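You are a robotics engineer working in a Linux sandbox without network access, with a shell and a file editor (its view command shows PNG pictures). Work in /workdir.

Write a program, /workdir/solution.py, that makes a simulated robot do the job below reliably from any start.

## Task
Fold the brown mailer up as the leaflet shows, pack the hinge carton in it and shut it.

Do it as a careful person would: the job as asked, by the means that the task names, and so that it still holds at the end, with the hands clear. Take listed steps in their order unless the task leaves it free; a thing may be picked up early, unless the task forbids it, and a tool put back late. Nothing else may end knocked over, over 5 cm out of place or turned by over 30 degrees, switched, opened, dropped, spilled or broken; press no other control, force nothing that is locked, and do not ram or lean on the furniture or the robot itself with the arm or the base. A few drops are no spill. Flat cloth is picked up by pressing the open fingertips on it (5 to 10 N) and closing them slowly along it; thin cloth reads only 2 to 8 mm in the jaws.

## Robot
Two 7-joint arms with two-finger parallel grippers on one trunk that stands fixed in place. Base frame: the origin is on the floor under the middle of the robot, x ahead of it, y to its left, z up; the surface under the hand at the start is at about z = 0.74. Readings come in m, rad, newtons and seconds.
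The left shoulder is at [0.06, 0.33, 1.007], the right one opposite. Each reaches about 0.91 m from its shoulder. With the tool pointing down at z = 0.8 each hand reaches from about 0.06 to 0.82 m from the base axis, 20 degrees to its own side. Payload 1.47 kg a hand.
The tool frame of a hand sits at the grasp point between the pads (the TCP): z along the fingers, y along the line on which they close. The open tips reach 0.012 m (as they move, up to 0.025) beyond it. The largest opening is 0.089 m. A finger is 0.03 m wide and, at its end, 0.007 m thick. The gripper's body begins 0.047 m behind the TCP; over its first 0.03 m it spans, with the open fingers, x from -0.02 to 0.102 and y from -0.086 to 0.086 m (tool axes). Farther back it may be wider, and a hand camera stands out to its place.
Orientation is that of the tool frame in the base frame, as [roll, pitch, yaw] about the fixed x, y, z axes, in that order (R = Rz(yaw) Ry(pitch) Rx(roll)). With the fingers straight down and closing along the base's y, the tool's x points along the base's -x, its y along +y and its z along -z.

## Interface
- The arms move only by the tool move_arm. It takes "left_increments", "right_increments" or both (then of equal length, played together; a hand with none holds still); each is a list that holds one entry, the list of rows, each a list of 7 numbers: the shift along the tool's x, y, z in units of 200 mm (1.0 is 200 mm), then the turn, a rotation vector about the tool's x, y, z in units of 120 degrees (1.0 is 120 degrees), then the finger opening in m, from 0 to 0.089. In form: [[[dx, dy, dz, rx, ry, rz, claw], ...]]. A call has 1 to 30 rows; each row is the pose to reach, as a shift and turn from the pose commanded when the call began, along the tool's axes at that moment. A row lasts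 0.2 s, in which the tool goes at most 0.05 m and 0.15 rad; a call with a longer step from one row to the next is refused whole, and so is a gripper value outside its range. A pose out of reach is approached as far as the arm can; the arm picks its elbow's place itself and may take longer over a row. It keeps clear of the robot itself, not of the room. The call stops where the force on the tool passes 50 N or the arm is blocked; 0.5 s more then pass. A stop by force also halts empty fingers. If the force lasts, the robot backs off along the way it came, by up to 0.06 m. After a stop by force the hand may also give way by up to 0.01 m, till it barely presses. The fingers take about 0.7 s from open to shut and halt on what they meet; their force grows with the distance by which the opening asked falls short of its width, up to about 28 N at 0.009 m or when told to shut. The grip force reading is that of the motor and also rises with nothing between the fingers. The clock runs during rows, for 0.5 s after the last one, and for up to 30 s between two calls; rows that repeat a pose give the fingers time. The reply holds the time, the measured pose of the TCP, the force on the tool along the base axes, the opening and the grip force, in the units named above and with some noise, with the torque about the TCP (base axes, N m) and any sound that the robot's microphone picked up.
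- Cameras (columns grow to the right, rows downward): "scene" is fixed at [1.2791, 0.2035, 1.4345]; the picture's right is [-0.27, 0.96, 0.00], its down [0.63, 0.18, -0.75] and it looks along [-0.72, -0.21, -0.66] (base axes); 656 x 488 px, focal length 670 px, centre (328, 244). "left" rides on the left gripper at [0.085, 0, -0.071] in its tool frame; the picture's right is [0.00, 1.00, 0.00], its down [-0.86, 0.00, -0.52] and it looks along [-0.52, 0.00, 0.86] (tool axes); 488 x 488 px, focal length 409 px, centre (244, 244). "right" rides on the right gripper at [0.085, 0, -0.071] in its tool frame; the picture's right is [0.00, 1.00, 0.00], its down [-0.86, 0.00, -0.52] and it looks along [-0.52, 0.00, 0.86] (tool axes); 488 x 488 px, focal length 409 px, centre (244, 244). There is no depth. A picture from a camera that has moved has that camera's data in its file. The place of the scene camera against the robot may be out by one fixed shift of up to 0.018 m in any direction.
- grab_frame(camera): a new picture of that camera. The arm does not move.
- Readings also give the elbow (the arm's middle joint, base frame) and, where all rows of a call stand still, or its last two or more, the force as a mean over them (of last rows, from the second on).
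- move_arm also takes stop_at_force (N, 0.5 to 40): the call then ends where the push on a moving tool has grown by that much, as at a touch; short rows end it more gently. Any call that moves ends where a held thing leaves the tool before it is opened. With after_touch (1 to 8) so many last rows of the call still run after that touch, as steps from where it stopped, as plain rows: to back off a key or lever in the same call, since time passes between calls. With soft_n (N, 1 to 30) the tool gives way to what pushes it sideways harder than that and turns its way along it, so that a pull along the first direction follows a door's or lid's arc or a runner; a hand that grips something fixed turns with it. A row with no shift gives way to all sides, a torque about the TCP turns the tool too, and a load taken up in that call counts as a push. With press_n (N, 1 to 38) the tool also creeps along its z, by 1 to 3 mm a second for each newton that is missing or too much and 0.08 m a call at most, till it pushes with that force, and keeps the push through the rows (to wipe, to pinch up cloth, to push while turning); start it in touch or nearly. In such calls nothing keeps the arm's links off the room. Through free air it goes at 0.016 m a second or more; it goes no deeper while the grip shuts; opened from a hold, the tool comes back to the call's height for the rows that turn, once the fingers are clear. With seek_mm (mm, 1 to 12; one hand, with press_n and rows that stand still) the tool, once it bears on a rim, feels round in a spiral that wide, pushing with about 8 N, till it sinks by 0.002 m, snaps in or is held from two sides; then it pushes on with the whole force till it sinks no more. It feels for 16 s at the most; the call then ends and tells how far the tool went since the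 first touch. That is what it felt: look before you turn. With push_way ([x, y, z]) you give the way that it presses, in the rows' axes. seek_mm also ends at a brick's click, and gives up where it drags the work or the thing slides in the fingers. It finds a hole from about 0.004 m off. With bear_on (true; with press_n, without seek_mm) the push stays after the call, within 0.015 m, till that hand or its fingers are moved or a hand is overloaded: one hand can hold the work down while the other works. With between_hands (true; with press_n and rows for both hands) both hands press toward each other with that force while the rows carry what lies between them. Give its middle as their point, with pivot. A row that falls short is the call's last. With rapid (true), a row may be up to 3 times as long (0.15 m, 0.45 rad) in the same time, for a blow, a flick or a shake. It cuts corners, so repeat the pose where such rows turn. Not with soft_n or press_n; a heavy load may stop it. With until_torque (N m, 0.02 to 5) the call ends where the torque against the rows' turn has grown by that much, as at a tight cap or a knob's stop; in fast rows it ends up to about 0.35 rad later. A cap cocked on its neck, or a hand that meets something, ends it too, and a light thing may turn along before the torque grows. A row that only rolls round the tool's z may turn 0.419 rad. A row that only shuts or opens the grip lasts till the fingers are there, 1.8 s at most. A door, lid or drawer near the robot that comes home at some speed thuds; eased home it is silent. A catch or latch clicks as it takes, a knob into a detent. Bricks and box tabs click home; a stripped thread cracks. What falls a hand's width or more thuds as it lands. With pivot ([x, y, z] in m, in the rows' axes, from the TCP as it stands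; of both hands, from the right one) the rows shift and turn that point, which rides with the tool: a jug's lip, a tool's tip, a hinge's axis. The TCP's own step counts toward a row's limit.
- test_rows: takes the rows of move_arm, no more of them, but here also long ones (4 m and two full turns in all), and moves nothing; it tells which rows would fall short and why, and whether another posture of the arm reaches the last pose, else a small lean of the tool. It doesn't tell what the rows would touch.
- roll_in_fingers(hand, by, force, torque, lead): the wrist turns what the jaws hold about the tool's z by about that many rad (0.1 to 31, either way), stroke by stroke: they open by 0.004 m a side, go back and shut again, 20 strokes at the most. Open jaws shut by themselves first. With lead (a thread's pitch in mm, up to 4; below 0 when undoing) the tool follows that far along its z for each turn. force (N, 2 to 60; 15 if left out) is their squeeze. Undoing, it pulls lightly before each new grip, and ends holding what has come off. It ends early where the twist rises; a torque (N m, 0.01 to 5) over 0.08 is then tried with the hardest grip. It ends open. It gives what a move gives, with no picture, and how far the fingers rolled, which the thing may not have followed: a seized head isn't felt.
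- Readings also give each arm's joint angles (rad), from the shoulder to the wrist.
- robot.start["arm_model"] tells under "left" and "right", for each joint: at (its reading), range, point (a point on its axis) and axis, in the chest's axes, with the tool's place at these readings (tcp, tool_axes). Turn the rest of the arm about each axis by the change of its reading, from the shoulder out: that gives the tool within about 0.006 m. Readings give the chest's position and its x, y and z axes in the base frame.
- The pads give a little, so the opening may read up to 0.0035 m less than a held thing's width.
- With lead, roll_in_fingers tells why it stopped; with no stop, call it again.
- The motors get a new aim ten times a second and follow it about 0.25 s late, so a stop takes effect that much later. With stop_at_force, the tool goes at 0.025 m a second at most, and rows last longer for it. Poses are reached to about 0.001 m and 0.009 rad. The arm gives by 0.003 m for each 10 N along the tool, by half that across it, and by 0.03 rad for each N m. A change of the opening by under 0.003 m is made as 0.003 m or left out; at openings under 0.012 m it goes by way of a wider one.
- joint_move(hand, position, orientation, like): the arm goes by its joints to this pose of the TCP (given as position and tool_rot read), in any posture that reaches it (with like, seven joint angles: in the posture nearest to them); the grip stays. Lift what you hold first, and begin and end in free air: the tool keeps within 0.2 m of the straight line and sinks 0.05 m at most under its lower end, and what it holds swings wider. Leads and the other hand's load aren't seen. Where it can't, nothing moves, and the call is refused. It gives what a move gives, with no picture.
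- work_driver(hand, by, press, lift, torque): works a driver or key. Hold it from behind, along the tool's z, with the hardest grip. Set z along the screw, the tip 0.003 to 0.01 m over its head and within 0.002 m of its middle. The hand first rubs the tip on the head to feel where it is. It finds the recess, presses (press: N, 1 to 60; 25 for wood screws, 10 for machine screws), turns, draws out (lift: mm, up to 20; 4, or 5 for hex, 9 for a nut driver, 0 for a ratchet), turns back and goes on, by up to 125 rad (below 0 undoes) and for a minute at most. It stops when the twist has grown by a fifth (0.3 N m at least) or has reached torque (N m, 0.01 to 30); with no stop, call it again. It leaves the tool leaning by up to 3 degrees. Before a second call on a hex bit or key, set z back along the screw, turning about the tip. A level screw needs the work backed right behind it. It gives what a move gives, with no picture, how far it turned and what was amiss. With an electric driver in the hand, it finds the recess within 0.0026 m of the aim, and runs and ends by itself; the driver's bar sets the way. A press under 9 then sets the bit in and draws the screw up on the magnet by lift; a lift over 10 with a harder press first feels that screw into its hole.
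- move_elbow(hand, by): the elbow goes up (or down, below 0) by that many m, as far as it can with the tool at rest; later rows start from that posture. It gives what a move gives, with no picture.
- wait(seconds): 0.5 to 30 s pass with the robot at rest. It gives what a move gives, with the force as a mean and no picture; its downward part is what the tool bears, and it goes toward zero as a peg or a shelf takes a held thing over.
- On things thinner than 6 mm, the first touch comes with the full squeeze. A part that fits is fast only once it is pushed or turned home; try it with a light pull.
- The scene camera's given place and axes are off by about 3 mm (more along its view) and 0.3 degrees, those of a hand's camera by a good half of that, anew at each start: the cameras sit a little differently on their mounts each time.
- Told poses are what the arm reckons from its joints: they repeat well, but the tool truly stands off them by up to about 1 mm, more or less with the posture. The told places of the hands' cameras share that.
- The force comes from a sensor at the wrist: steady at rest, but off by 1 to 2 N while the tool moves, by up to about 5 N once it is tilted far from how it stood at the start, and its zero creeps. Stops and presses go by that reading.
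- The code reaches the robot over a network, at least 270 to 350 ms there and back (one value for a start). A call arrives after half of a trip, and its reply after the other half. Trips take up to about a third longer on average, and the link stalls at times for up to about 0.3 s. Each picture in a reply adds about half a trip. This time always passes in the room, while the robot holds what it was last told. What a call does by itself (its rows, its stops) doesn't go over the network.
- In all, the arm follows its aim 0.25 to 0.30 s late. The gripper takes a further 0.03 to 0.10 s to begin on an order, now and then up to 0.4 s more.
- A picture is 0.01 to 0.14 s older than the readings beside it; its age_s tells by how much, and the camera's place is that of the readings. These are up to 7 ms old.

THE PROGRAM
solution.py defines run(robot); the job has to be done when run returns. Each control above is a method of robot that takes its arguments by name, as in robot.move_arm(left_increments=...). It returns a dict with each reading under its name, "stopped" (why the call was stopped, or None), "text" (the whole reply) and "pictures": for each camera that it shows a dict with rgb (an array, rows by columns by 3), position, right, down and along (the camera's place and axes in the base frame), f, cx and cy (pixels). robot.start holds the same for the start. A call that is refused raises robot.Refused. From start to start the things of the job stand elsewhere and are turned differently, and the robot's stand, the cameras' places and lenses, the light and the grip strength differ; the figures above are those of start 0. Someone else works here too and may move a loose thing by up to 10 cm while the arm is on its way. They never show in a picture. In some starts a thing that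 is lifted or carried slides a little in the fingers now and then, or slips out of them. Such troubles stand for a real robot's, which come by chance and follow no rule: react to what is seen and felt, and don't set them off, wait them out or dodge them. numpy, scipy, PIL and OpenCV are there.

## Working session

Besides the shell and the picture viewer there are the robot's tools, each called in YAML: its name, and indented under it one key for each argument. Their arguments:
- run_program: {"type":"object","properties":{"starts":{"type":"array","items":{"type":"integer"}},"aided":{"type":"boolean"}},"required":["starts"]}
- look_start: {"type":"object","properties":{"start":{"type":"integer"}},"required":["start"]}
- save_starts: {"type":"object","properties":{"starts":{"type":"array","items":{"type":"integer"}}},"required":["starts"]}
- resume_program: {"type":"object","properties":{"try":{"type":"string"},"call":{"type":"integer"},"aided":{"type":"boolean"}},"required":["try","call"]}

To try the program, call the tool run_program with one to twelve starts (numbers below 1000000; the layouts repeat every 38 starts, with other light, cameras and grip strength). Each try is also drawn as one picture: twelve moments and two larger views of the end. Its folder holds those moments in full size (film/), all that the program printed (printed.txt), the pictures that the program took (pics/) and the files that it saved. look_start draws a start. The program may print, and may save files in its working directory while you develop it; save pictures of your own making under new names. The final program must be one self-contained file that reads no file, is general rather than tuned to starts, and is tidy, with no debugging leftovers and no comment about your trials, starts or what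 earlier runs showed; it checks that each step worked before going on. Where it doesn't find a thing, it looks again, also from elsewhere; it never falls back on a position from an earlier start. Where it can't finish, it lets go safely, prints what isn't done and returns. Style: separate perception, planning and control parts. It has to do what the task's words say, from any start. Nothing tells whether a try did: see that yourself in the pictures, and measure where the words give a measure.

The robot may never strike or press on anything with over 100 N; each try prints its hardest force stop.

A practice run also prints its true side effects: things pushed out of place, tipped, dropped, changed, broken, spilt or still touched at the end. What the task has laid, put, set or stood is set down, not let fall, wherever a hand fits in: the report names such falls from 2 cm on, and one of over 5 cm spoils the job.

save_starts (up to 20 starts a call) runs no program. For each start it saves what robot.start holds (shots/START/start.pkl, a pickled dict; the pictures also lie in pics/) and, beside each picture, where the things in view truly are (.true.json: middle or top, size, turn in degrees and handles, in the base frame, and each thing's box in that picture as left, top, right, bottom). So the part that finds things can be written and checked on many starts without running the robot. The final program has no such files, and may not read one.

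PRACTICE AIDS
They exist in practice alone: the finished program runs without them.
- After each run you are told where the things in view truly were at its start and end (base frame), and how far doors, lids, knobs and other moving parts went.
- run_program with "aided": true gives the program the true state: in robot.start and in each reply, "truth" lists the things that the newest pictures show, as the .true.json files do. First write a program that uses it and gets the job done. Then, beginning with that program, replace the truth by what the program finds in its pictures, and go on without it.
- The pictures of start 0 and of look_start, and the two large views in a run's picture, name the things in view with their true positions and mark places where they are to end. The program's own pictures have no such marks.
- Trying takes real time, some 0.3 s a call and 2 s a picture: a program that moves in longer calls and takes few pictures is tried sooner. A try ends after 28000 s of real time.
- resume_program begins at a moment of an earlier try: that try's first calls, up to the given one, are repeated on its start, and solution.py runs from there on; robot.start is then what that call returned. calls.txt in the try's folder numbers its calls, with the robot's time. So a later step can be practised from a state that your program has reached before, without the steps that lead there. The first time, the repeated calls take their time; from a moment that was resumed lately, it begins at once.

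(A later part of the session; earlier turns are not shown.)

View /workdir/pics/m.png

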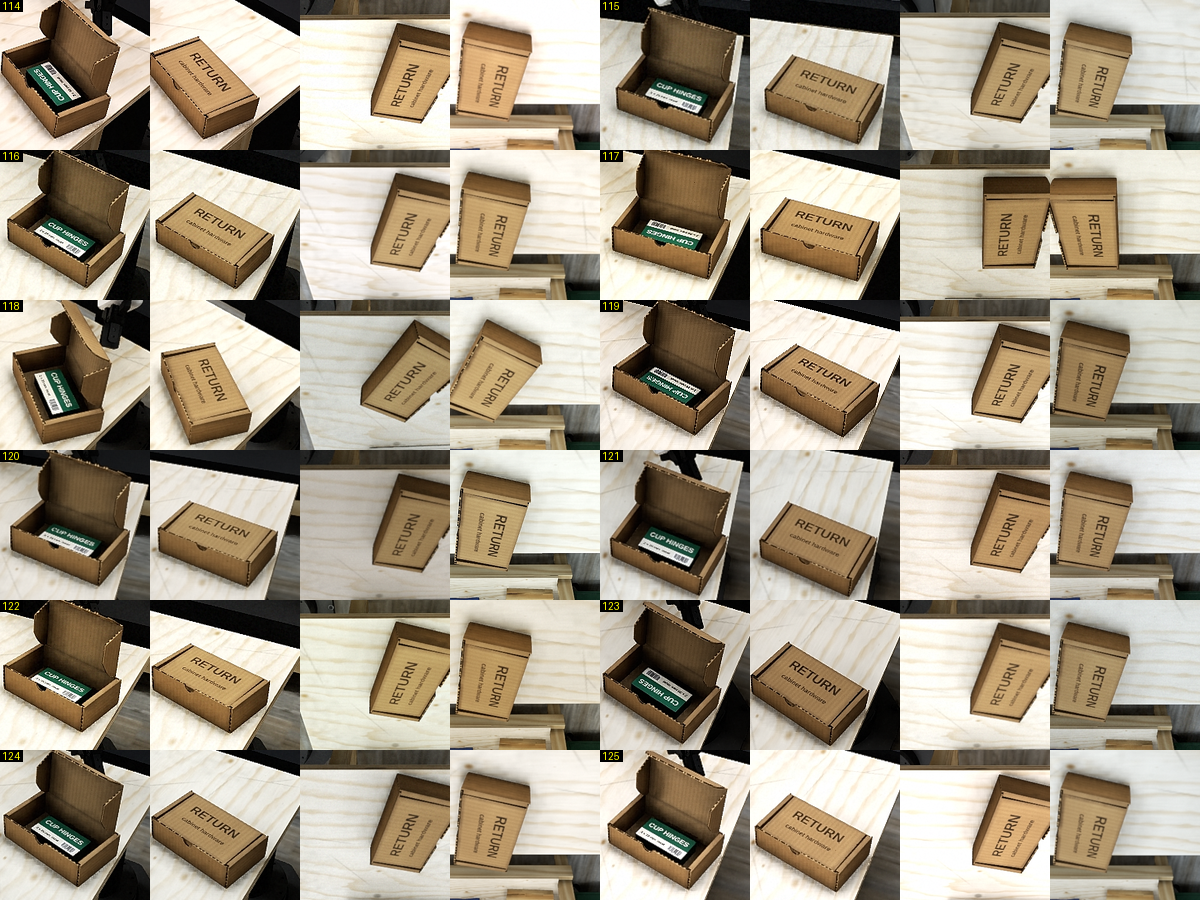

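run_program:
  starts: [126,127,128,129,130,131,132,133,134,135,136,137]
  aided: false

```text
start 126: the program ran to its end; ended at 860 s after 402 calls; force stops 0; side effects: none; picture: runs/059_start126/film.png
truly, at the start (base frame, m): brown mailer middle [0.622, 0.167, 0.741], turned 173.0 degrees; hinge carton middle [0.807, -0.029, 0.753], turned 91.0 degrees; brown mailer inside top [0.621, 0.163, 0.743], turned 173.0 degrees; mosaic sample middle [0.66, -0.551, 0.817], turned 0.0 degrees; square brown tile middle [0.46, -0.635, 0.746], turned 0.0 degrees; square white tile middle [0.475, -0.72, 0.746], turned 0.0 degrees; small white tile middle [0.375, -0.66, 0.746], turned 0.0 degrees; short teal tile middle [0.403, -0.735, 0.746], turned 90.0 degrees; square teal tile middle [0.475, -0.805, 0.746], turned 0.0 degrees; brown mailer right inner wall middle [0.452, 0.188, 0.741], turned to 0.0 degrees (shut 90.0, open 0.0); laying grid middle [0.66, -0.765, 0.748], turned 0.0 degrees; brown mailer right wall top middle [0.48, 0.185, 0.741], turned to -0.0 degrees (shut 90.0, open 0.0); brown mailer right front ear middle [0.525, 0.256, 0.741], turned to -0.0 degrees (shut 90.0, open 0.0); brown mailer right outer wall middle [0.509, 0.181, 0.741], turned to -0.0 degrees (shut 90.0, open 0.0); short brown tile middle [0.335, -0.805, 0.746], turned 90.0 degrees; brown mailer right back ear middle [0.506, 0.106, 0.741], turned to 0.0 degrees (shut 90.0, open 0.0)
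truly, at the end (base frame, m): brown mailer right wall top middle [0.507, 0.269, 0.792], turned to 91.3 degrees (shut 90.0, open 0.0); brown mailer right lid wing middle [0.504, 0.26, 0.772], turned to 95.0 degrees (shut 90.0, open 0.0); mailer leaflet middle [0.55, -0.204, 0.873], turned 180.0 degrees; brown mailer right outer wall middle [0.507, 0.272, 0.767], turned to 89.4 degrees (shut 90.0, open 0.0); brown mailer lid middle [0.486, 0.186, 0.79], turned to 91.2 degrees (shut 90.0, open 0.0); brown mailer back wall middle [0.437, 0.199, 0.767], turned to 91.4 degrees (shut 90.0, open 0.0); brown mailer front wall middle [0.537, 0.174, 0.767], turned to 89.0 degrees (shut 90.0, open 0.0); brown mailer left wall top middle [0.466, 0.104, 0.793], turned to 89.9 degrees (shut 90.0, open 0.0); brown mailer left inner wall middle [0.467, 0.107, 0.768], turned to 89.3 degrees (shut 90.0, open 0.0); mosaic sample middle [0.66, -0.551, 0.817], turned 0.0 degrees; brown mailer left outer wall middle [0.465, 0.1, 0.767], turned to 89.4 degrees (shut 90.0, open 0.0); square brown tile middle [0.46, -0.635, 0.746], turned 0.0 degrees
truly, parts that move: brown mailer right inner wall turns from 90 (shut) to 0 (open) degrees: 0 at the start, 0 to 101.9 on the way, 87.9 at the end; brown mailer right wall top turns from 90 (shut) to 0 (open) degrees: -0 at the start, -0 to 99.4 on the way, 91.3 at the end; brown mailer right front ear turns from 90 (shut) to 0 (open) degrees: -0 at the start, -0.5 to 171.9 on the way, 89.4 at the end; brown mailer right outer wall turns from 90 (shut) to 0 (open) degrees: -0 at the start, -0 to 90.5 on the way, 89.4 at the end; brown mailer right back ear turns from 90 (shut) to 0 (open) degrees: 0 at the start, -1.2 to 170.7 on the way, 89.4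 at the end; brown mailer back wall turns from 90 (shut) to 0 (open) degrees: -0 at the start, -0 to 122.2 on the way, 91.4 at the end; brown mailer lid turns from 90 (shut) to 0 (open) degrees: -0 at the start, -2.9 to 91.2 on the way, 91.2 at the end; brown mailer left back ear turns from 90 (shut) to 0 (open) degrees: 0 at the start, -1.4 to 166.5 on the way, 89.4 at the end
Trouble with the packing: stopped in row 21 (left hand): the held thing left the tool; the commanded pose is now the measured one
The mailer is folded, packed and shut.

start 127: the program ran to its end; ended at 780 s after 380 calls; force stops 0; side effects: none; picture: runs/059_start127/film.png
truly, at the start (base frame, m): brown mailer middle [0.517, 0.046, 0.741], turned 160.0 degrees; hinge carton middle [0.854, -0.036, 0.753], turned -166.0 degrees; brown mailer inside top [0.515, 0.042, 0.743], turned 160.0 degrees; brown mailer right front ear middle [0.441, 0.154, 0.741], turned to -0.0 degrees (shut 90.0, open 0.0); brown mailer right outer wall middle [0.409, 0.085, 0.741], turned to -0.0 degrees (shut 90.0, open 0.0); brown mailer right wall top middle [0.382, 0.095, 0.741], turned to -0.0 degrees (shut 90.0, open 0.0); mailer leaflet middle [0.55, -0.304, 0.873], turned 180.0 degrees; brown mailer right inner wall middle [0.356, 0.104, 0.741], turned to 0.0 degrees (shut 90.0, open 0.0); brown mailer front wall middle [0.543, 0.118, 0.741], turned to 0.0 degrees (shut 90.0, open 0.0); brown mailer tuck flap middle [0.44, -0.165, 0.741], turned to -0.0 degrees (shut 90.0, open 0.0); brown mailer right back ear middle [0.39, 0.011, 0.741], turned to 0.0 degrees (shut 90.0, open 0.0); brown mailer lid middle [0.465, -0.097, 0.741], turned to -0.0 degrees (shut 90.0,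 open 0.0); brown mailer right lid wing middle [0.375, -0.066, 0.741], turned to 0.0 degrees (shut 90.0, open 0.0); brown mailer left lid wing middle [0.554, -0.13, 0.741], turned to 0.0 degrees (shut 90.0, open 0.0); brown mailer back wall middle [0.49, -0.027, 0.741], turned to -0.0 degrees (shut 90.0, open 0.0); brown mailer left front ear middle [0.643, 0.081, 0.741], turned to -0.0 degrees (shut 90.0, open 0.0)
truly, at the end (base frame, m): mailer leaflet middle [0.55, -0.304, 0.873], turned -180.0 degrees; brown mailer right wall top middle [0.505, 0.166, 0.793], turned to 88.4 degrees (shut 90.0, open 0.0); brown mailer right outer wall middle [0.506, 0.169, 0.767], turned to 89.4 degrees (shut 90.0, open 0.0); brown mailer right lid wing middle [0.502, 0.157, 0.772], turned to 95.3 degrees (shut 90.0, open 0.0); brown mailer lid middle [0.485, 0.083, 0.79], turned to 91.3 degrees (shut 90.0, open 0.0); brown mailer back wall middle [0.436, 0.095, 0.767], turned to 91.4 degrees (shut 90.0, open 0.0)
truly, parts that move: brown mailer right front ear turns from 90 (shut) to 0 (open) degrees: -0 at the start, -0.5 to 170.9 on the way, 89.4 at the end; brown mailer right outer wall turns from 90 (shut) to 0 (open) degrees: -0 at the start, -0.3 to 90.5 on the way, 89.4 at the end; brown mailer right wall top turns from 90 (shut) to 0 (open) degrees: -0 at the start, -0.1 to 99.3 on the way, 88.4 at the end; brown mailer right inner wall turns from 90 (shut) to 0 (open) degrees: 0 at the start, 0 to 109.2 on the way, 90.8 at the end; brown mailer front wall turns from 90 (shut) to 0 (open) degrees: 0 at the start, 0 to 133 on the way, 89.1 at the end; brown mailer tuck flap turns from 90 (shut) to 0 (open) degrees: -0 at the start, -0 to 115.6 on the way, 88.2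 at the end; brown mailer right back ear turns from 90 (shut) to 0 (open) degrees: 0 at the start, -1.2 to 170.4 on the way, 89.4 at the end; brown mailer lid turns from 90 (shut) to 0 (open) degrees: -0 at the start, -1.4 to 91.3 on the way, 91.3 at the end
The mailer is folded, packed and shut.

start 128: the program ran to its end; ended at 763 s after 374 calls; force stops 0; side effects: none; picture: runs/059_start128/film.png
truly, at the start (base frame, m): brown mailer middle [0.636, 0.238, 0.741], turned 164.0 degrees; hinge carton middle [0.797, 0.051, 0.753], turned 160.0 degrees; brown mailer inside top [0.635, 0.234, 0.743], turned 164.0 degrees; brown mailer right inner wall middle [0.472, 0.284, 0.741], turned to 0.0 degrees (shut 90.0, open 0.0); brown mailer right wall top middle [0.499, 0.276, 0.741], turned to -0.0 degrees (shut 90.0, open 0.0); mailer leaflet middle [0.55, -0.154, 0.873], turned 180.0 degrees; brown mailer right outer wall middle [0.526, 0.268, 0.741], turned to -0.0 degrees (shut 90.0, open 0.0); brown mailer right back ear middle [0.513, 0.194, 0.741], turned to 0.0 degrees (shut 90.0, open 0.0); brown mailer right front ear middle [0.553, 0.339, 0.741], turned to -0.0 degrees (shut 90.0, open 0.0); brown mailer right lid wing middle [0.503, 0.116, 0.741], turned to 0.0 degrees (shut 90.0, open 0.0); brown mailer tuck flap middle [0.576, 0.022, 0.741], turned to -0.0 degrees (shut 90.0, open 0.0); brown mailer back wall middle [0.615, 0.164, 0.741], turned to -0.0 degrees (shut 90.0, open 0.0); brown mailer front wall middle [0.657, 0.312, 0.741], turned to 0.0 degrees (shut 90.0, open 0.0); brown mailer lid middle [0.595, 0.091, 0.741], turned to -0.0 degrees (shut 90.0, open 0.0)
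truly, at the end (base frame, m): brown mailer right wall top middle [0.507, 0.316, 0.793], turned to 90.3 degrees (shut 90.0, open 0.0); brown mailer right lid wing middle [0.504, 0.307, 0.772], turned to 94.7 degrees (shut 90.0, open 0.0); brown mailer lid middle [0.486, 0.234, 0.79], turned to 91.2 degrees (shut 90.0, open 0.0); brown mailer right outer wall middle [0.508, 0.319, 0.767], turned to 89.4 degrees (shut 90.0, open 0.0); brown mailer back wall middle [0.437, 0.246, 0.767], turned to 91.4 degrees (shut 90.0, open 0.0); brown mailer left wall top middle [0.465, 0.151, 0.793], turned to 89.9 degrees (shut 90.0, open 0.0); mailer leaflet middle [0.55, -0.154, 0.873], turned 180.0 degrees; brown mailer front wall middle [0.536, 0.221, 0.767], turned to 89.1 degrees (shut 90.0, open 0.0); brown mailer left inner wall middle [0.466, 0.155, 0.768], turned to 89.3 degrees (shut 90.0, open 0.0); brown mailer left outer wall middle [0.464, 0.148, 0.767], turned to 89.4 degrees (shut 90.0, open 0.0); square brown tile middle [0.46, -0.585, 0.746], turned 0.0 degrees; mosaic sample middle [0.66, -0.501, 0.817], turned 0.0 degrees; small white tile middle [0.375, -0.61, 0.746], turned 0.0 degrees
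truly, parts that move: brown mailer right inner wall turns from 90 (shut) to 0 (open) degrees: 0 at the start, 0 to 101.6 on the way, 88.9 at the end; brown mailer right wall top turns from 90 (shut) to 0 (open) degrees: -0 at the start, -0.1 to 98.7 on the way, 90.3 at the end; brown mailer right outer wall turns from 90 (shut) to 0 (open) degrees: -0 at the start, -0.6 to 90.4 on the way, 89.4 at the end; brown mailer right back ear turns from 90 (shut) to 0 (open) degrees: 0 at the start, -1.4 to 169.2 on the way, 89.4 at the end; brown mailer right front ear turns from 90 (shut) to 0 (open) degrees: -0 at the start, -0.7 to 170.7 on the way, 89.4 at the end; brown mailer right lid wing turns from 90 (shut) to 0 (open) degrees: 0 at the start, -8.8 to 172 on the way, 94.7 at the end; brown mailer tuck flap turns from 90 (shut) to 0 (open) degrees: -0 at the start, -0 to 117.1 on the way, 88.3 at the end; brown mailer back wall turns from 90 (shut) to 0 (open) degrees: -0 at the start, -0 to 122.6 on the way, 91.4 at the end
The mailer is folded, packed and shut.

start 129: the program ran to its end; ended at 730 s after 368 calls; force stops 0; side effects: none; picture: runs/059_start129/film.png
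truly, at the start (base frame, m): brown mailer middle [0.444, 0.098, 0.741], turned 149.0 degrees; hinge carton middle [0.793, -0.01, 0.753], turned -68.0 degrees; brown mailer inside top [0.441, 0.094, 0.743], turned 149.0 degrees; brown mailer tuck flap middle [0.326, -0.093, 0.741], turned to -0.0 degrees (shut 90.0, open 0.0); mailer leaflet middle [0.55, -0.254, 0.873], turned 180.0 degrees; brown mailer left lid wing middle [0.445, -0.083, 0.741], turned to 0.0 degrees (shut 90.0, open 0.0); brown mailer lid middle [0.364, -0.032, 0.741], turned to -0.0 degrees (shut 90.0, open 0.0); brown mailer right front ear middle [0.392, 0.218, 0.741], turned to -0.0 degrees (shut 90.0, open 0.0); brown mailer right outer wall middle [0.346, 0.157, 0.741], turned to -0.0 degrees (shut 90.0, open 0.0); brown mailer right wall top middle [0.322, 0.172, 0.741], turned to -0.0 degrees (shut 90.0, open 0.0); brown mailer right inner wall middle [0.298, 0.187, 0.741], turned to 0.0 degrees (shut 90.0, open 0.0); brown mailer back wall middle [0.403, 0.032, 0.741], turned to -0.0 degrees (shut 90.0, open 0.0); brown mailer front wall middle [0.484, 0.163, 0.741], turned to 0.0 degrees (shut 90.0, open 0.0); brown mailer left back ear middle [0.496, -0.023, 0.741], turned to 0.0 degrees (shut 90.0, open 0.0); brown mailer right lid wing middle [0.282, 0.017, 0.741], turned to 0.0 degrees (shut 90.0, open 0.0); brown mailer right back ear middle [0.313, 0.089, 0.741], turned to 0.0 degrees (shut 90.0, open 0.0)
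truly, at the end (base frame, m): mailer leaflet middle [0.55, -0.254, 0.873], turned 180.0 degrees; brown mailer right wall top middle [0.505, 0.219, 0.793], turned to 89.5 degrees (shut 90.0, open 0.0); brown mailer right lid wing middle [0.503, 0.21, 0.773], turned to 93.7 degrees (shut 90.0, open 0.0); brown mailer right outer wall middle [0.506, 0.222, 0.767], turned to 89.4 degrees (shut 90.0, open 0.0); brown mailer lid middle [0.484, 0.136, 0.791], turned to 90.4 degrees (shut 90.0, open 0.0); brown mailer back wall middle [0.435, 0.148, 0.767], turned to 91.4 degrees (shut 90.0, open 0.0); brown mailer tuck flap middle [0.532, 0.124, 0.767], turned to 89.1 degrees (shut 90.0, open 0.0); brown mailer front wall middle [0.535, 0.123, 0.767], turned to 89.0 degrees (shut 90.0, open 0.0)
truly, parts that move: brown mailer tuck flap turns from 90 (shut) to 0 (open) degrees: -0 at the start, -0 to 127.8 on the way, 89.1 at the end; brown mailer left lid wing turns from 90 (shut) to 0 (open) degrees: 0 at the start, 0 to 172 on the way, 92.9 at the end; brown mailer lid turns from 90 (shut) to 0 (open) degrees: -0 at the start, -1.4 to 90.4 on the way, 90.4 at the end; brown mailer right front ear turns from 90 (shut) to 0 (open) degrees: -0 at the start, -0.9 to 171.1 on the way, 89.4 at the end; brown mailer right outer wall turns from 90 (shut) to 0 (open) degrees: -0 at the start, -0.1 to 90.5 on the way, 89.4 at the end; brown mailer right wall top turns from 90 (shut) to 0 (open) degrees: -0 at the start, -0 to 98.9 on the way, 89.5 at the end; brown mailer right inner wall turns from 90 (shut) to 0 (open) degrees: 0 at the start, 0 to 108.4 on the way, 89.7 at the end; brown mailer back wall turns from 90 (shut) to 0 (open) degrees: -0 at the start, -0 to 122.3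 on the way, 91.4 at the end
The mailer is folded, packed and shut.

start 130: the program ran to its end; ended at 787 s after 384 calls; force stops 0; side effects: none; picture: runs/059_start130/film.png
truly, at the start (base frame, m): brown mailer middle [0.543, 0.054, 0.741], turned -176.0 degrees; hinge carton middle [0.849, -0.09, 0.753], turned -131.0 degrees; brown mailer inside top [0.543, 0.05, 0.743], turned -176.0 degrees; brown mailer front wall middle [0.538, 0.13, 0.741], turned to 0.0 degrees (shut 90.0, open 0.0); brown mailer right front ear middle [0.431, 0.122, 0.741], turned to -0.0 degrees (shut 90.0, open 0.0); brown mailer left front ear middle [0.645, 0.136, 0.741], turned to -0.0 degrees (shut 90.0, open 0.0); mailer leaflet middle [0.55, -0.304, 0.873], turned 180.0 degrees; brown mailer right outer wall middle [0.429, 0.046, 0.741], turned to -0.0 degrees (shut 90.0, open 0.0); brown mailer right wall top middle [0.401, 0.045, 0.741], turned to -0.0 degrees (shut 90.0, open 0.0); brown mailer left outer wall middle [0.657, 0.061, 0.741], turned to -0.0 degrees (shut 90.0, open 0.0); brown mailer right lid wing middle [0.458, -0.105, 0.741], turned to 0.0 degrees (shut 90.0, open 0.0); brown mailer right inner wall middle [0.373, 0.043, 0.741], turned to 0.0 degrees (shut 90.0, open 0.0); brown mailer left wall top middle [0.686, 0.063, 0.741], turned to -0.0 degrees (shut 90.0, open 0.0); brown mailer tuck flap middle [0.557, -0.17, 0.741], turned to -0.0 degrees (shut 90.0, open 0.0); brown mailer back wall middle [0.548, -0.023, 0.741], turned to -0.0 degrees (shut 90.0, open 0.0); brown mailer left inner wall middle [0.714, 0.065, 0.741], turned to 0.0 degrees (shut 90.0, open 0.0)
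truly, at the end (base frame, m): mailer leaflet middle [0.55, -0.304, 0.873], turned 180.0 degrees; brown mailer right wall top middle [0.508, 0.169, 0.792], turned to 90.8 degrees (shut 90.0, open 0.0); brown mailer right outer wall middle [0.509, 0.172, 0.767], turned to 89.4 degrees (shut 90.0, open 0.0); brown mailer right lid wing middle [0.506, 0.16, 0.772], turned to 92.4 degrees (shut 90.0, open 0.0); brown mailer lid middle [0.488, 0.086, 0.79], turned to 91.2 degrees (shut 90.0, open 0.0); brown mailer back wall middle [0.438, 0.098, 0.767], turned to 91.5 degrees (shut 90.0, open 0.0)
truly, parts that move: brown mailer front wall turns from 90 (shut) to 0 (open) degrees: 0 at the start, 0 to 132.4 on the way, 89 at the end; brown mailer right front ear turns from 90 (shut) to 0 (open) degrees: -0 at the start, -0.6 to 170.2 on the way, 89.4 at the end; brown mailer left front ear turns from 90 (shut) to 0 (open) degrees: -0 at the start, -0.6 to 171.8 on the way, 89.4 at the end; brown mailer right outer wall turns from 90 (shut) to 0 (open) degrees: -0 at the start, -0.1 to 90.5 on the way, 89.4 at the end; brown mailer right wall top turns from 90 (shut) to 0 (open) degrees: -0 at the start, -0 to 99.6 on the way, 90.8 at the end; brown mailer left outer wall turns from 90 (shut) to 0 (open) degrees: -0 at the start, -0.1 to 90.5 on the way, 89.4 at the end; brown mailer right lid wing turns from 90 (shut) to 0 (open) degrees: 0 at the start, -8.2 to 172 on the way, 92.4 at the end; brown mailer right inner wall turns from 90 (shut) to 0 (open) degrees: 0 at the start, 0 to 99.3 on the way, 88.4 at the end
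The mailer is folded, packed and shut.

start 131: the program ran to its end; ended at 811 s after 387 calls; force stops 0; side effects: none; picture: runs/059_start131/film.png
truly, at the start (base frame, m): brown mailer middle [0.563, 0.032, 0.741], turned -148.0 degrees; hinge carton middle [0.827, -0.032, 0.753], turned 56.0 degrees; brown mailer inside top [0.565, 0.028, 0.743], turned -148.0 degrees; mailer leaflet middle [0.55, -0.304, 0.873], turned 180.0 degrees; brown mailer right inner wall middle [0.418, -0.06, 0.741], turned to 0.0 degrees (shut 90.0, open 0.0); brown mailer right back ear middle [0.513, -0.09, 0.741], turned to 0.0 degrees (shut 90.0, open 0.0); brown mailer right wall top middle [0.442, -0.045, 0.741], turned to -0.0 degrees (shut 90.0, open 0.0); brown mailer front wall middle [0.522, 0.096, 0.741], turned to 0.0 degrees (shut 90.0, open 0.0); brown mailer right lid wing middle [0.564, -0.149, 0.741], turned to 0.0 degrees (shut 90.0, open 0.0); brown mailer right outer wall middle [0.466, -0.029, 0.741], turned to -0.0 degrees (shut 90.0, open 0.0); brown mailer right front ear middle [0.432, 0.038, 0.741], turned to -0.0 degrees (shut 90.0, open 0.0); brown mailer left front ear middle [0.613, 0.153, 0.741], turned to -0.0 degrees (shut 90.0, open 0.0); brown mailer back wall middle [0.604, -0.034, 0.741], turned to -0.0 degrees (shut 90.0, open 0.0); brown mailer lid middle [0.644, -0.097, 0.741], turned to -0.0 degrees (shut 90.0, open 0.0); brown mailer tuck flap middle [0.682, -0.158, 0.741], turned to -0.0 degrees (shut 90.0, open 0.0); brown mailer left outer wall middle [0.659, 0.093, 0.741], turned to -0.0 degrees (shut 90.0, open 0.0)
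truly, at the end (base frame, m): mailer leaflet middle [0.55, -0.304, 0.873], turned 180.0 degrees; brown mailer right wall top middle [0.511, 0.167, 0.793], turned to 90.3 degrees (shut 90.0, open 0.0); brown mailer right outer wall middle [0.511, 0.17, 0.767], turned to 89.4 degrees (shut 90.0, open 0.0); brown mailer right lid wing middle [0.508, 0.157, 0.772], turned to 95.3 degrees (shut 90.0, open 0.0); brown mailer lid middle [0.49, 0.084, 0.79], turned to 91.2 degrees (shut 90.0, open 0.0); brown mailer back wall middle [0.441, 0.096, 0.767], turned to 91.4 degrees (shut 90.0, open 0.0)
truly, parts that move: brown mailer right inner wall turns from 90 (shut) to 0 (open) degrees: 0 at the start, 0 to 103.7 on the way, 88.9 at the end; brown mailer right back ear turns from 90 (shut) to 0 (open) degrees: 0 at the start, -1.3 to 168.4 on the way, 89.4 at the end; brown mailer right wall top turns from 90 (shut) to 0 (open) degrees: -0 at the start, -0 to 99.4 on the way, 90.3 at the end; brown mailer front wall turns from 90 (shut) to 0 (open) degrees: 0 at the start, 0 to 133.7 on the way, 89 at the end; brown mailer right lid wing turns from 90 (shut) to 0 (open) degrees: 0 at the start, -9.2 to 172 on the way, 95.3 at the end; brown mailer right outer wall turns from 90 (shut) to 0 (open) degrees: -0 at the start, -0 to 90.5 on the way, 89.4 at the end; brown mailer right front ear turns from 90 (shut) to 0 (open) degrees: -0 at the start, -1.6 to 170.6 on the way, 89.4 at the end; brown mailer left front ear turns from 90 (shut) to 0 (open) degrees: -0 at the start, -1.6 to 171.6 on the way, 89.4 at the end
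The mailer is folded, packed and shut.

start 132: the program ran to its end; ended at 754 s after 368 calls; force stops 0; side effects: none; picture: runs/059_start132/film.png
truly, at the start (base frame, m): brown mailer middle [0.503, 0.088, 0.741], turned 156.0 degrees; hinge carton middle [0.822, 0.025, 0.753], turned 4.0 degrees; brown mailer inside top [0.502, 0.085, 0.743], turned 156.0 degrees; mailer leaflet middle [0.55, -0.254, 0.873], turned -180.0 degrees; brown mailer right front ear middle [0.436, 0.201, 0.741], turned to -0.0 degrees (shut 90.0, open 0.0); brown mailer tuck flap middle [0.413, -0.117, 0.741], turned to -0.0 degrees (shut 90.0, open 0.0); brown mailer lid middle [0.442, -0.051, 0.741], turned to -0.0 degrees (shut 90.0, open 0.0); brown mailer left lid wing middle [0.529, -0.091, 0.742], turned to 0.0 degrees (shut 90.0, open 0.0); brown mailer right wall top middle [0.373, 0.146, 0.741], turned to -0.0 degrees (shut 90.0, open 0.0); brown mailer right inner wall middle [0.347, 0.157, 0.741], turned to -0.0 degrees (shut 90.0, open 0.0); brown mailer front wall middle [0.534, 0.158, 0.741], turned to 0.0 degrees (shut 90.0, open 0.0); brown mailer right outer wall middle [0.399, 0.134, 0.741], turned to -0.0 degrees (shut 90.0, open 0.0); brown mailer back wall middle [0.472, 0.018, 0.741], turned to 0.0 degrees (shut 90.0, open 0.0); brown mailer right lid wing middle [0.354, -0.014, 0.741], turned to 0.0 degrees (shut 90.0, open 0.0); brown mailer left back ear middle [0.571, -0.024, 0.742], turned to 0.0 degrees (shut 90.0, open 0.0); brown mailer right back ear middle [0.375, 0.062, 0.741], turned to -0.0 degrees (shut 90.0, open 0.0)
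truly, at the end (base frame, m): mailer leaflet middle [0.55, -0.255, 0.873], turned -180.0 degrees; brown mailer right wall top middle [0.505, 0.216, 0.793], turned to 90.5 degrees (shut 90.0, open 0.0); brown mailer right outer wall middle [0.506, 0.219, 0.767], turned to 89.4 degrees (shut 90.0, open 0.0); brown mailer right lid wing middle [0.503, 0.206, 0.772], turned to 95.3 degrees (shut 90.0, open 0.0); brown mailer lid middle [0.484, 0.134, 0.79], turned to 91.2 degrees (shut 90.0, open 0.0); brown mailer back wall middle [0.435, 0.146, 0.767], turned to 91.5 degrees (shut 90.0, open 0.0); brown mailer tuck flap middle [0.531, 0.121, 0.766], turned to 88.3 degrees (shut 90.0, open 0.0)
truly, parts that move: brown mailer right front ear turns from 90 (shut) to 0 (open) degrees: -0 at the start, -0.6 to 171.5 on the way, 89.4 at the end; brown mailer tuck flap turns from 90 (shut) to 0 (open) degrees: -0 at the start, -0 to 116.5 on the way, 88.3 at the end; brown mailer lid turns from 90 (shut) to 0 (open) degrees: -0 at the start, -2.6 to 91.2 on the way, 91.2 at the end; brown mailer left lid wing turns from 90 (shut) to 0 (open) degrees: 0 at the start, 0 to 172 on the way, 94.7 at the end; brown mailer right wall top turns from 90 (shut) to 0 (open) degrees: -0 at the start, -0 to 99.2 on the way, 90.5 at the end; brown mailer right inner wall turns from 90 (shut) to 0 (open) degrees: -0 at the start, -0 to 108.5 on the way, 88.7 at the end; brown mailer front wall turns from 90 (shut) to 0 (open) degrees: 0 at the start, 0 to 133.9 on the way, 89 at the end; brown mailer right outer wall turns from 90 (shut) to 0 (open) degrees: -0 at the start, -0.2 to 90.5 on the way, 89.4 at the end
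The mailer is folded, packed and shut.

start 133: the program ran to its end; ended at 739 s after 370 calls; force stops 0; side effects: none; picture: runs/059_start133/film.png
truly, at the start (base frame, m): brown mailer middle [0.518, 0.156, 0.741], turned -180.0 degrees; hinge carton middle [0.778, -0.02, 0.753], turned -34.0 degrees; brown mailer inside top [0.518, 0.152, 0.743], turned -180.0 degrees; mailer leaflet middle [0.55, -0.204, 0.873], turned 180.0 degrees; brown mailer front wall middle [0.517, 0.233, 0.741], turned to 0.0 degrees (shut 90.0, open 0.0); brown mailer left front ear middle [0.625, 0.232, 0.741], turned to -0.0 degrees (shut 90.0, open 0.0); brown mailer right front ear middle [0.41, 0.231, 0.741], turned to -0.0 degrees (shut 90.0, open 0.0); brown mailer tuck flap middle [0.519, -0.068, 0.741], turned to -0.0 degrees (shut 90.0, open 0.0); brown mailer lid middle [0.518, 0.004, 0.741], turned to -0.0 degrees (shut 90.0, open 0.0); brown mailer right lid wing middle [0.423, 0.002, 0.741], turned to 0.0 degrees (shut 90.0, open 0.0); brown mailer left outer wall middle [0.632, 0.157, 0.741], turned to -0.0 degrees (shut 90.0, open 0.0); brown mailer left lid wing middle [0.614, 0.003, 0.741], turned to 0.0 degrees (shut 90.0, open 0.0); brown mailer right outer wall middle [0.404, 0.156, 0.741], turned to -0.0 degrees (shut 90.0, open 0.0); brown mailer left wall top middle [0.661, 0.157, 0.741], turned to -0.0 degrees (shut 90.0, open 0.0); brown mailer right wall top middle [0.375, 0.156, 0.741], turned to -0.0 degrees (shut 90.0, open 0.0); brown mailer back wall middle [0.518, 0.079, 0.741], turned to -0.0 degrees (shut 90.0, open 0.0)
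truly, at the end (base frame, m): brown mailer right wall top middle [0.509, 0.266, 0.793], turned to 87.7 degrees (shut 90.0, open 0.0); mailer leaflet middle [0.55, -0.204, 0.873], turned 180.0 degrees; brown mailer right lid wing middle [0.507, 0.257, 0.772], turned to 93.6 degrees (shut 90.0, open 0.0); brown mailer right outer wall middle [0.51, 0.269, 0.767], turned to 89.4 degrees (shut 90.0, open 0.0); brown mailer lid middle [0.487, 0.184, 0.79], turned to 91.2 degrees (shut 90.0, open 0.0); brown mailer back wall middle [0.438, 0.197, 0.767], turned to 91.4 degrees (shut 90.0, open 0.0); brown mailer tuck flap middle [0.534, 0.171, 0.766], turned to 88.3 degrees (shut 90.0, open 0.0); brown mailer front wall middle [0.537, 0.17, 0.767], turned to 89.1 degrees (shut 90.0, open 0.0); brown mailer left wall top middle [0.465, 0.101, 0.793], turned to 89.5 degrees (shut 90.0, open 0.0); brown mailer left inner wall middle [0.466, 0.105, 0.768], turned to 89.7 degrees (shut 90.0, open 0.0); square brown tile middle [0.46, -0.635, 0.746], turned 0.0 degrees; brown mailer left outer wall middle [0.464, 0.098, 0.767], turned to 89.4 degrees (shut 90.0, open 0.0)
truly, parts that move: brown mailer front wall turns from 90 (shut) to 0 (open) degrees: 0 at the start, 0 to 133.3 on the way, 89.1 at the end; brown mailer left front ear turns from 90 (shut) to 0 (open) degrees: -0 at the start, -0.9 to 170.5 on the way, 89.4 at the end; brown mailer right front ear turns from 90 (shut) to 0 (open) degrees: -0 at the start, -0.9 to 171.6 on the way, 89.4 at the end; brown mailer tuck flap turns from 90 (shut) to 0 (open) degrees: -0 at the start, -0 to 112.1 on the way, 88.3 at the end; brown mailer lid turns from 90 (shut) to 0 (open) degrees: -0 at the start, -3.3 to 91.2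 on the way, 91.2 at the end; brown mailer right lid wing turns from 90 (shut) to 0 (open) degrees: 0 at the start, -9.7 to 172 on the way, 93.6 at the end; brown mailer left outer wall turns from 90 (shut) to 0 (open) degrees: -0 at the start, -0.1 to 90.5 on the way, 89.4 at the end; brown mailer left lid wing turns from 90 (shut) to 0 (open) degrees: 0 at the start, 0 to 172 on the way, 94.9 at the end
The mailer is folded, packed and shut.

start 134: the program ran to its end; ended at 789 s after 383 calls; force stops 0; side effects: none; picture: runs/059_start134/film.png
truly, at the start (base frame, m): brown mailer middle [0.567, 0.058, 0.741], turned -175.0 degrees; hinge carton middle [0.805, -0.068, 0.753], turned -10.0 degrees; brown mailer inside top [0.567, 0.054, 0.743], turned -175.0 degrees; mailer leaflet middle [0.55, -0.304, 0.873], turned 180.0 degrees; brown mailer right lid wing middle [0.485, -0.103, 0.741], turned to 0.0 degrees (shut 90.0, open 0.0); brown mailer right back ear middle [0.467, -0.027, 0.741], turned to 0.0 degrees (shut 90.0, open 0.0); brown mailer lid middle [0.58, -0.094, 0.741], turned to -0.0 degrees (shut 90.0, open 0.0); brown mailer tuck flap middle [0.586, -0.166, 0.741], turned to -0.0 degrees (shut 90.0, open 0.0); brown mailer back wall middle [0.574, -0.019, 0.741], turned to -0.0 degrees (shut 90.0, open 0.0); brown mailer right wall top middle [0.425, 0.046, 0.741], turned to -0.0 degrees (shut 90.0, open 0.0); brown mailer right outer wall middle [0.454, 0.048, 0.741], turned to -0.0 degrees (shut 90.0, open 0.0); brown mailer right inner wall middle [0.397, 0.043, 0.741], turned to 0.0 degrees (shut 90.0, open 0.0); brown mailer right front ear middle [0.454, 0.124, 0.741], turned to -0.0 degrees (shut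 90.0, open 0.0); brown mailer left lid wing middle [0.675, -0.087, 0.741], turned to 0.0 degrees (shut 90.0, open 0.0); brown mailer front wall middle [0.561, 0.134, 0.741], turned to 0.0 degrees (shut 90.0, open 0.0); brown mailer left back ear middle [0.68, -0.009, 0.741], turned to 0.0 degrees (shut 90.0, open 0.0)
truly, at the end (base frame, m): mailer leaflet middle [0.55, -0.304, 0.873], turned 180.0 degrees; brown mailer right wall top middle [0.505, 0.169, 0.793], turned to 90.0 degrees (shut 90.0, open 0.0); brown mailer right outer wall middle [0.506, 0.172, 0.767], turned to 89.4 degrees (shut 90.0, open 0.0); brown mailer right lid wing middle [0.503, 0.159, 0.773], turned to 94.5 degrees (shut 90.0, open 0.0); brown mailer lid middle [0.484, 0.086, 0.791], turned to 89.7 degrees (shut 90.0, open 0.0); brown mailer back wall middle [0.435, 0.099, 0.767], turned to 91.5 degrees (shut 90.0, open 0.0)
truly, parts that move: brown mailer right lid wing turns from 90 (shut) to 0 (open) degrees: 0 at the start, -8.8 to 172 on the way, 94.5 at the end; brown mailer right back ear turns from 90 (shut) to 0 (open) degrees: 0 at the start, -1.2 to 167.9 on the way, 89.4 at the end; brown mailer lid turns from 90 (shut) to 0 (open) degrees: -0 at the start, -2.7 to 89.7 on the way, 89.7 at the end; brown mailer tuck flap turns from 90 (shut) to 0 (open) degrees: -0 at the start, -0 to 128 on the way, 89.8 at the end; brown mailer back wall turns from 90 (shut) to 0 (open) degrees: -0 at the start, -0 to 121.7 on the way, 91.5 at the end; brown mailer right wall top turns from 90 (shut) to 0 (open) degrees: -0 at the start, -0 to 99.3 on the way, 90 at the end; brown mailer right outer wall turns from 90 (shut) to 0 (open) degrees: -0 at the start, -0 to 90.5 on the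 way, 89.4 at the end; brown mailer right inner wall turns from 90 (shut) to 0 (open) degrees: 0 at the start, 0 to 107.6 on the way, 89.2 at the end
The mailer is folded, packed and shut.

start 135: the program ran to its end; ended at 751 s after 390 calls; force stops 0; side effects: none; picture: runs/059_start135/film.png
truly, at the start (base frame, m): brown mailer middle [0.525, 0.146, 0.741], turned 176.0 degrees; hinge carton middle [0.766, 0.042, 0.753], turned 168.0 degrees; brown mailer inside top [0.525, 0.142, 0.743], turned 176.0 degrees; mosaic sample middle [0.66, -0.551, 0.817], turned 0.0 degrees; square brown tile middle [0.46, -0.635, 0.746], turned 0.0 degrees; brown mailer front wall middle [0.53, 0.223, 0.741], turned to 0.0 degrees (shut 90.0, open 0.0); brown mailer right front ear middle [0.423, 0.229, 0.741], turned to -0.0 degrees (shut 90.0, open 0.0); square white tile middle [0.475, -0.72, 0.746], turned 0.0 degrees; small white tile middle [0.375, -0.66, 0.746], turned 0.0 degrees; short teal tile middle [0.403, -0.735, 0.746], turned 90.0 degrees; brown mailer left front ear middle [0.637, 0.214, 0.741], turned to -0.0 degrees (shut 90.0, open 0.0); square teal tile middle [0.475, -0.805, 0.746], turned 0.0 degrees; brown mailer right outer wall middle [0.411, 0.154, 0.741], turned to -0.0 degrees (shut 90.0, open 0.0); brown mailer right wall top middle [0.382, 0.156, 0.741], turned to -0.0 degrees (shut 90.0, open 0.0); laying grid middle [0.66, -0.765, 0.748], turned 0.0 degrees; brown mailer right inner wall middle [0.355, 0.158, 0.741], turned to 0.0 degrees (shut 90.0, open 0.0)
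truly, at the end (base frame, m): brown mailer right wall top middle [0.509, 0.267, 0.793], turned to 87.8 degrees (shut 90.0, open 0.0); mailer leaflet middle [0.55, -0.204, 0.873], turned 180.0 degrees; brown mailer right lid wing middle [0.507, 0.259, 0.772], turned to 92.1 degrees (shut 90.0, open 0.0); brown mailer right outer wall middle [0.51, 0.271, 0.767], turned to 89.4 degrees (shut 90.0, open 0.0); brown mailer lid middle [0.488, 0.185, 0.79], turned to 91.2 degrees (shut 90.0, open 0.0); brown mailer back wall middle [0.439, 0.197, 0.767], turned to 91.5 degrees (shut 90.0, open 0.0); brown mailer front wall middle [0.539, 0.172, 0.767], turned to 89.0 degrees (shut 90.0, open 0.0); brown mailer left wall top middle [0.467, 0.102, 0.793], turned to 89.6 degrees (shut 90.0, open 0.0); brown mailer left inner wall middle [0.468, 0.106, 0.768], turned to 89.6 degrees (shut 90.0, open 0.0); mosaic sample middle [0.66, -0.551, 0.817], turned 0.0 degrees; square brown tile middle [0.46, -0.635, 0.746], turned 0.0 degrees; brown mailer left outer wall middle [0.466, 0.099, 0.767], turned to 89.4 degrees (shut 90.0, open 0.0)
truly, parts that move: brown mailer front wall turns from 90 (shut) to 0 (open) degrees: 0 at the start, 0 to 132.9 on the way, 89 at the end; brown mailer right front ear turns from 90 (shut) to 0 (open) degrees: -0 at the start, -0.7 to 171.3 on the way, 89.4 at the end; brown mailer left front ear turns from 90 (shut) to 0 (open) degrees: -0 at the start, -0.7 to 170.2 on the way, 89.4 at the end; brown mailer right outer wall turns from 90 (shut) to 0 (open) degrees: -0 at the start, -0.3 to 90.4 on the way, 89.4 at the end; brown mailer right wall top turns from 90 (shut) to 0 (open) degrees: -0 at the start, -0 to 98.9 on the way, 87.8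 at the end; brown mailer right inner wall turns from 90 (shut) to 0 (open) degrees: 0 at the start, 0 to 109.4 on the way, 91.4 at the end; brown mailer back wall turns from 90 (shut) to 0 (open) degrees: -0 at the start, -0 to 122.3 on the way, 91.5 at the end; brown mailer lid turns from 90 (shut) to 0 (open) degrees: -0 at the start, -1.5 to 91.2 on the way, 91.2 at the end
The mailer is folded, packed and shut.

start 136: the program ran to its end; ended at 777 s after 382 calls; force stops 0; side effects: none; picture: runs/059_start136/film.png
truly, at the start (base frame, m): brown mailer middle [0.59, 0.059, 0.741], turned 148.0 degrees; hinge carton middle [0.815, -0.093, 0.753], turned -14.0 degrees; brown mailer inside top [0.588, 0.055, 0.743], turned 148.0 degrees; mailer leaflet middle [0.54, -0.303, 0.873], turned 180.0 degrees; brown mailer right inner wall middle [0.444, 0.148, 0.741], turned to 0.0 degrees (shut 90.0, open 0.0); brown mailer right wall top middle [0.468, 0.134, 0.741], turned to -0.0 degrees (shut 90.0, open 0.0); brown mailer right outer wall middle [0.493, 0.118, 0.741], turned to -0.0 degrees (shut 90.0, open 0.0); brown mailer tuck flap middle [0.472, -0.132, 0.741], turned to -0.0 degrees (shut 90.0, open 0.0); brown mailer right front ear middle [0.538, 0.179, 0.741], turned to -0.0 degrees (shut 90.0, open 0.0); brown mailer right back ear middle [0.459, 0.05, 0.741], turned to 0.0 degrees (shut 90.0, open 0.0); brown mailer lid middle [0.51, -0.071, 0.741], turned to -0.0 degrees (shut 90.0, open 0.0); brown mailer right lid wing middle [0.428, -0.022, 0.741], turned to 0.0 degrees (shut 90.0, open 0.0); brown mailer left lid wing middle [0.591, -0.122, 0.741], turned to 0.0 degrees (shut 90.0, open 0.0); brown mailer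 back wall middle [0.549, -0.007, 0.741], turned to -0.0 degrees (shut 90.0, open 0.0); brown mailer front wall middle [0.63, 0.124, 0.741], turned to 0.0 degrees (shut 90.0, open 0.0); brown mailer left back ear middle [0.641, -0.062, 0.741], turned to 0.0 degrees (shut 90.0, open 0.0)
truly, at the end (base frame, m): mailer leaflet middle [0.54, -0.303, 0.873], turned 180.0 degrees; brown mailer right wall top middle [0.508, 0.168, 0.792], turned to 92.1 degrees (shut 90.0, open 0.0); brown mailer right outer wall middle [0.509, 0.171, 0.767], turned to 89.5 degrees (shut 90.0, open 0.0); brown mailer right lid wing middle [0.506, 0.158, 0.772], turned to 96.8 degrees (shut 90.0, open 0.0); brown mailer lid middle [0.486, 0.085, 0.79], turned to 91.2 degrees (shut 90.0, open 0.0); brown mailer back wall middle [0.438, 0.098, 0.767], turned to 91.4 degrees (shut 90.0, open 0.0)
truly, parts that move: brown mailer right inner wall turns from 90 (shut) to 0 (open) degrees: 0 at the start, 0 to 101.2 on the way, 87.1 at the end; brown mailer right wall top turns from 90 (shut) to 0 (open) degrees: -0 at the start, -0 to 99.3 on the way, 92.1 at the end; brown mailer right outer wall turns from 90 (shut) to 0 (open) degrees: -0 at the start, -0 to 90.5 on the way, 89.5 at the end; brown mailer tuck flap turns from 90 (shut) to 0 (open) degrees: -0 at the start, -0.2 to 114.5 on the way, 88.3 at the end; brown mailer right front ear turns from 90 (shut) to 0 (open) degrees: -0 at the start, -0.8 to 171.9 on the way, 89.4 at the end; brown mailer right back ear turns from 90 (shut) to 0 (open) degrees: 0 at the start, -1.3 to 167.1 on the way, 89.4 at the end; brown mailer lid turns from 90 (shut) to 0 (open) degrees: -0 at the start, -1.4 to 91.2 on the way, 91.2 at the end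; brown mailer right lid wing turns from 90 (shut) to 0 (open) degrees: 0 at the start, -8.1 to 172 on the way, 96.8 at the end
The mailer is folded, packed and shut.

start 137: the program ran to its end; ended at 768 s after 367 calls; force stops 0; side effects: none; picture: runs/059_start137/film.png
truly, at the start (base frame, m): brown mailer middle [0.557, 0.088, 0.741], turned -176.0 degrees; hinge carton middle [0.817, -0.036, 0.753], turned -10.0 degrees; brown mailer inside top [0.557, 0.084, 0.743], turned -176.0 degrees; mosaic sample middle [0.66, -0.651, 0.817], turned 0.0 degrees; square brown tile middle [0.46, -0.735, 0.746], turned 0.0 degrees; small white tile middle [0.375, -0.76, 0.746], turned 0.0 degrees; square white tile middle [0.475, -0.82, 0.746], turned 0.0 degrees; brown mailer right front ear middle [0.445, 0.156, 0.741], turned to -0.0 degrees (shut 90.0, open 0.0); short teal tile middle [0.403, -0.835, 0.746], turned 90.0 degrees; brown mailer right wall top middle [0.414, 0.079, 0.741], turned to -0.0 degrees (shut 90.0, open 0.0); brown mailer right inner wall middle [0.386, 0.077, 0.741], turned to 0.0 degrees (shut 90.0, open 0.0); brown mailer right outer wall middle [0.443, 0.081, 0.741], turned to -0.0 degrees (shut 90.0, open 0.0); brown mailer front wall middle [0.551, 0.165, 0.741], turned to 0.0 degrees (shut 90.0, open 0.0); square teal tile middle [0.475, -0.905, 0.746], turned 0.0 degrees; laying grid middle [0.66, -0.865, 0.748], turned 0.0 degrees; short brown tile middle [0.335, -0.905, 0.746], turned 90.0 degrees
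truly, at the end (base frame, m): mailer leaflet middle [0.55, -0.304, 0.873], turned 180.0 degrees; brown mailer right wall top middle [0.487, 0.175, 0.793], turned to 87.1 degrees (shut 90.0, open 0.0); brown mailer right outer wall middle [0.487, 0.178, 0.767], turned to 89.4 degrees (shut 90.0, open 0.0); brown mailer right lid wing middle [0.487, 0.166, 0.772], turned to 92.3 degrees (shut 90.0, open 0.0); brown mailer lid middle [0.485, 0.09, 0.79], turned to 91.3 degrees (shut 90.0, open 0.0); brown mailer back wall middle [0.434, 0.091, 0.767], turned to 91.4 degrees (shut 90.0, open 0.0)
truly, parts that move: brown mailer right front ear turns from 90 (shut) to 0 (open) degrees: -0 at the start, -0.5 to 170.8 on the way, 89.4 at the end; brown mailer right wall top turns from 90 (shut) to 0 (open) degrees: -0 at the start, -0.1 to 99.2 on the way, 87.1 at the end; brown mailer right inner wall turns from 90 (shut) to 0 (open) degrees: 0 at the start, 0 to 109.6 on the way, 92.1 at the end; brown mailer right outer wall turns from 90 (shut) to 0 (open) degrees: -0 at the start, -0 to 90.5 on the way, 89.4 at the end; brown mailer front wall turns from 90 (shut) to 0 (open) degrees: 0 at the start, 0 to 132.8 on the way, 89.1 at the end; brown mailer right back ear turns from 90 (shut) to 0 (open) degrees: 0 at the start, -0.9 to 166 on the way, 89.4 at the end; brown mailer back wall turns from 90 (shut) to 0 (open) degrees: -0 at the start, -0 to 120.7 on the way, 91.4 at the end; brown mailer lid turns from 90 (shut) to 0 (open) degrees: -0 at the start, -1.8 to 91.3 on the way, 91.3 at the end
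The mailer is folded, packed and shut.
```

```bash
cd /workdir; python dev/ends.py 059
```

```text
(no output)
```

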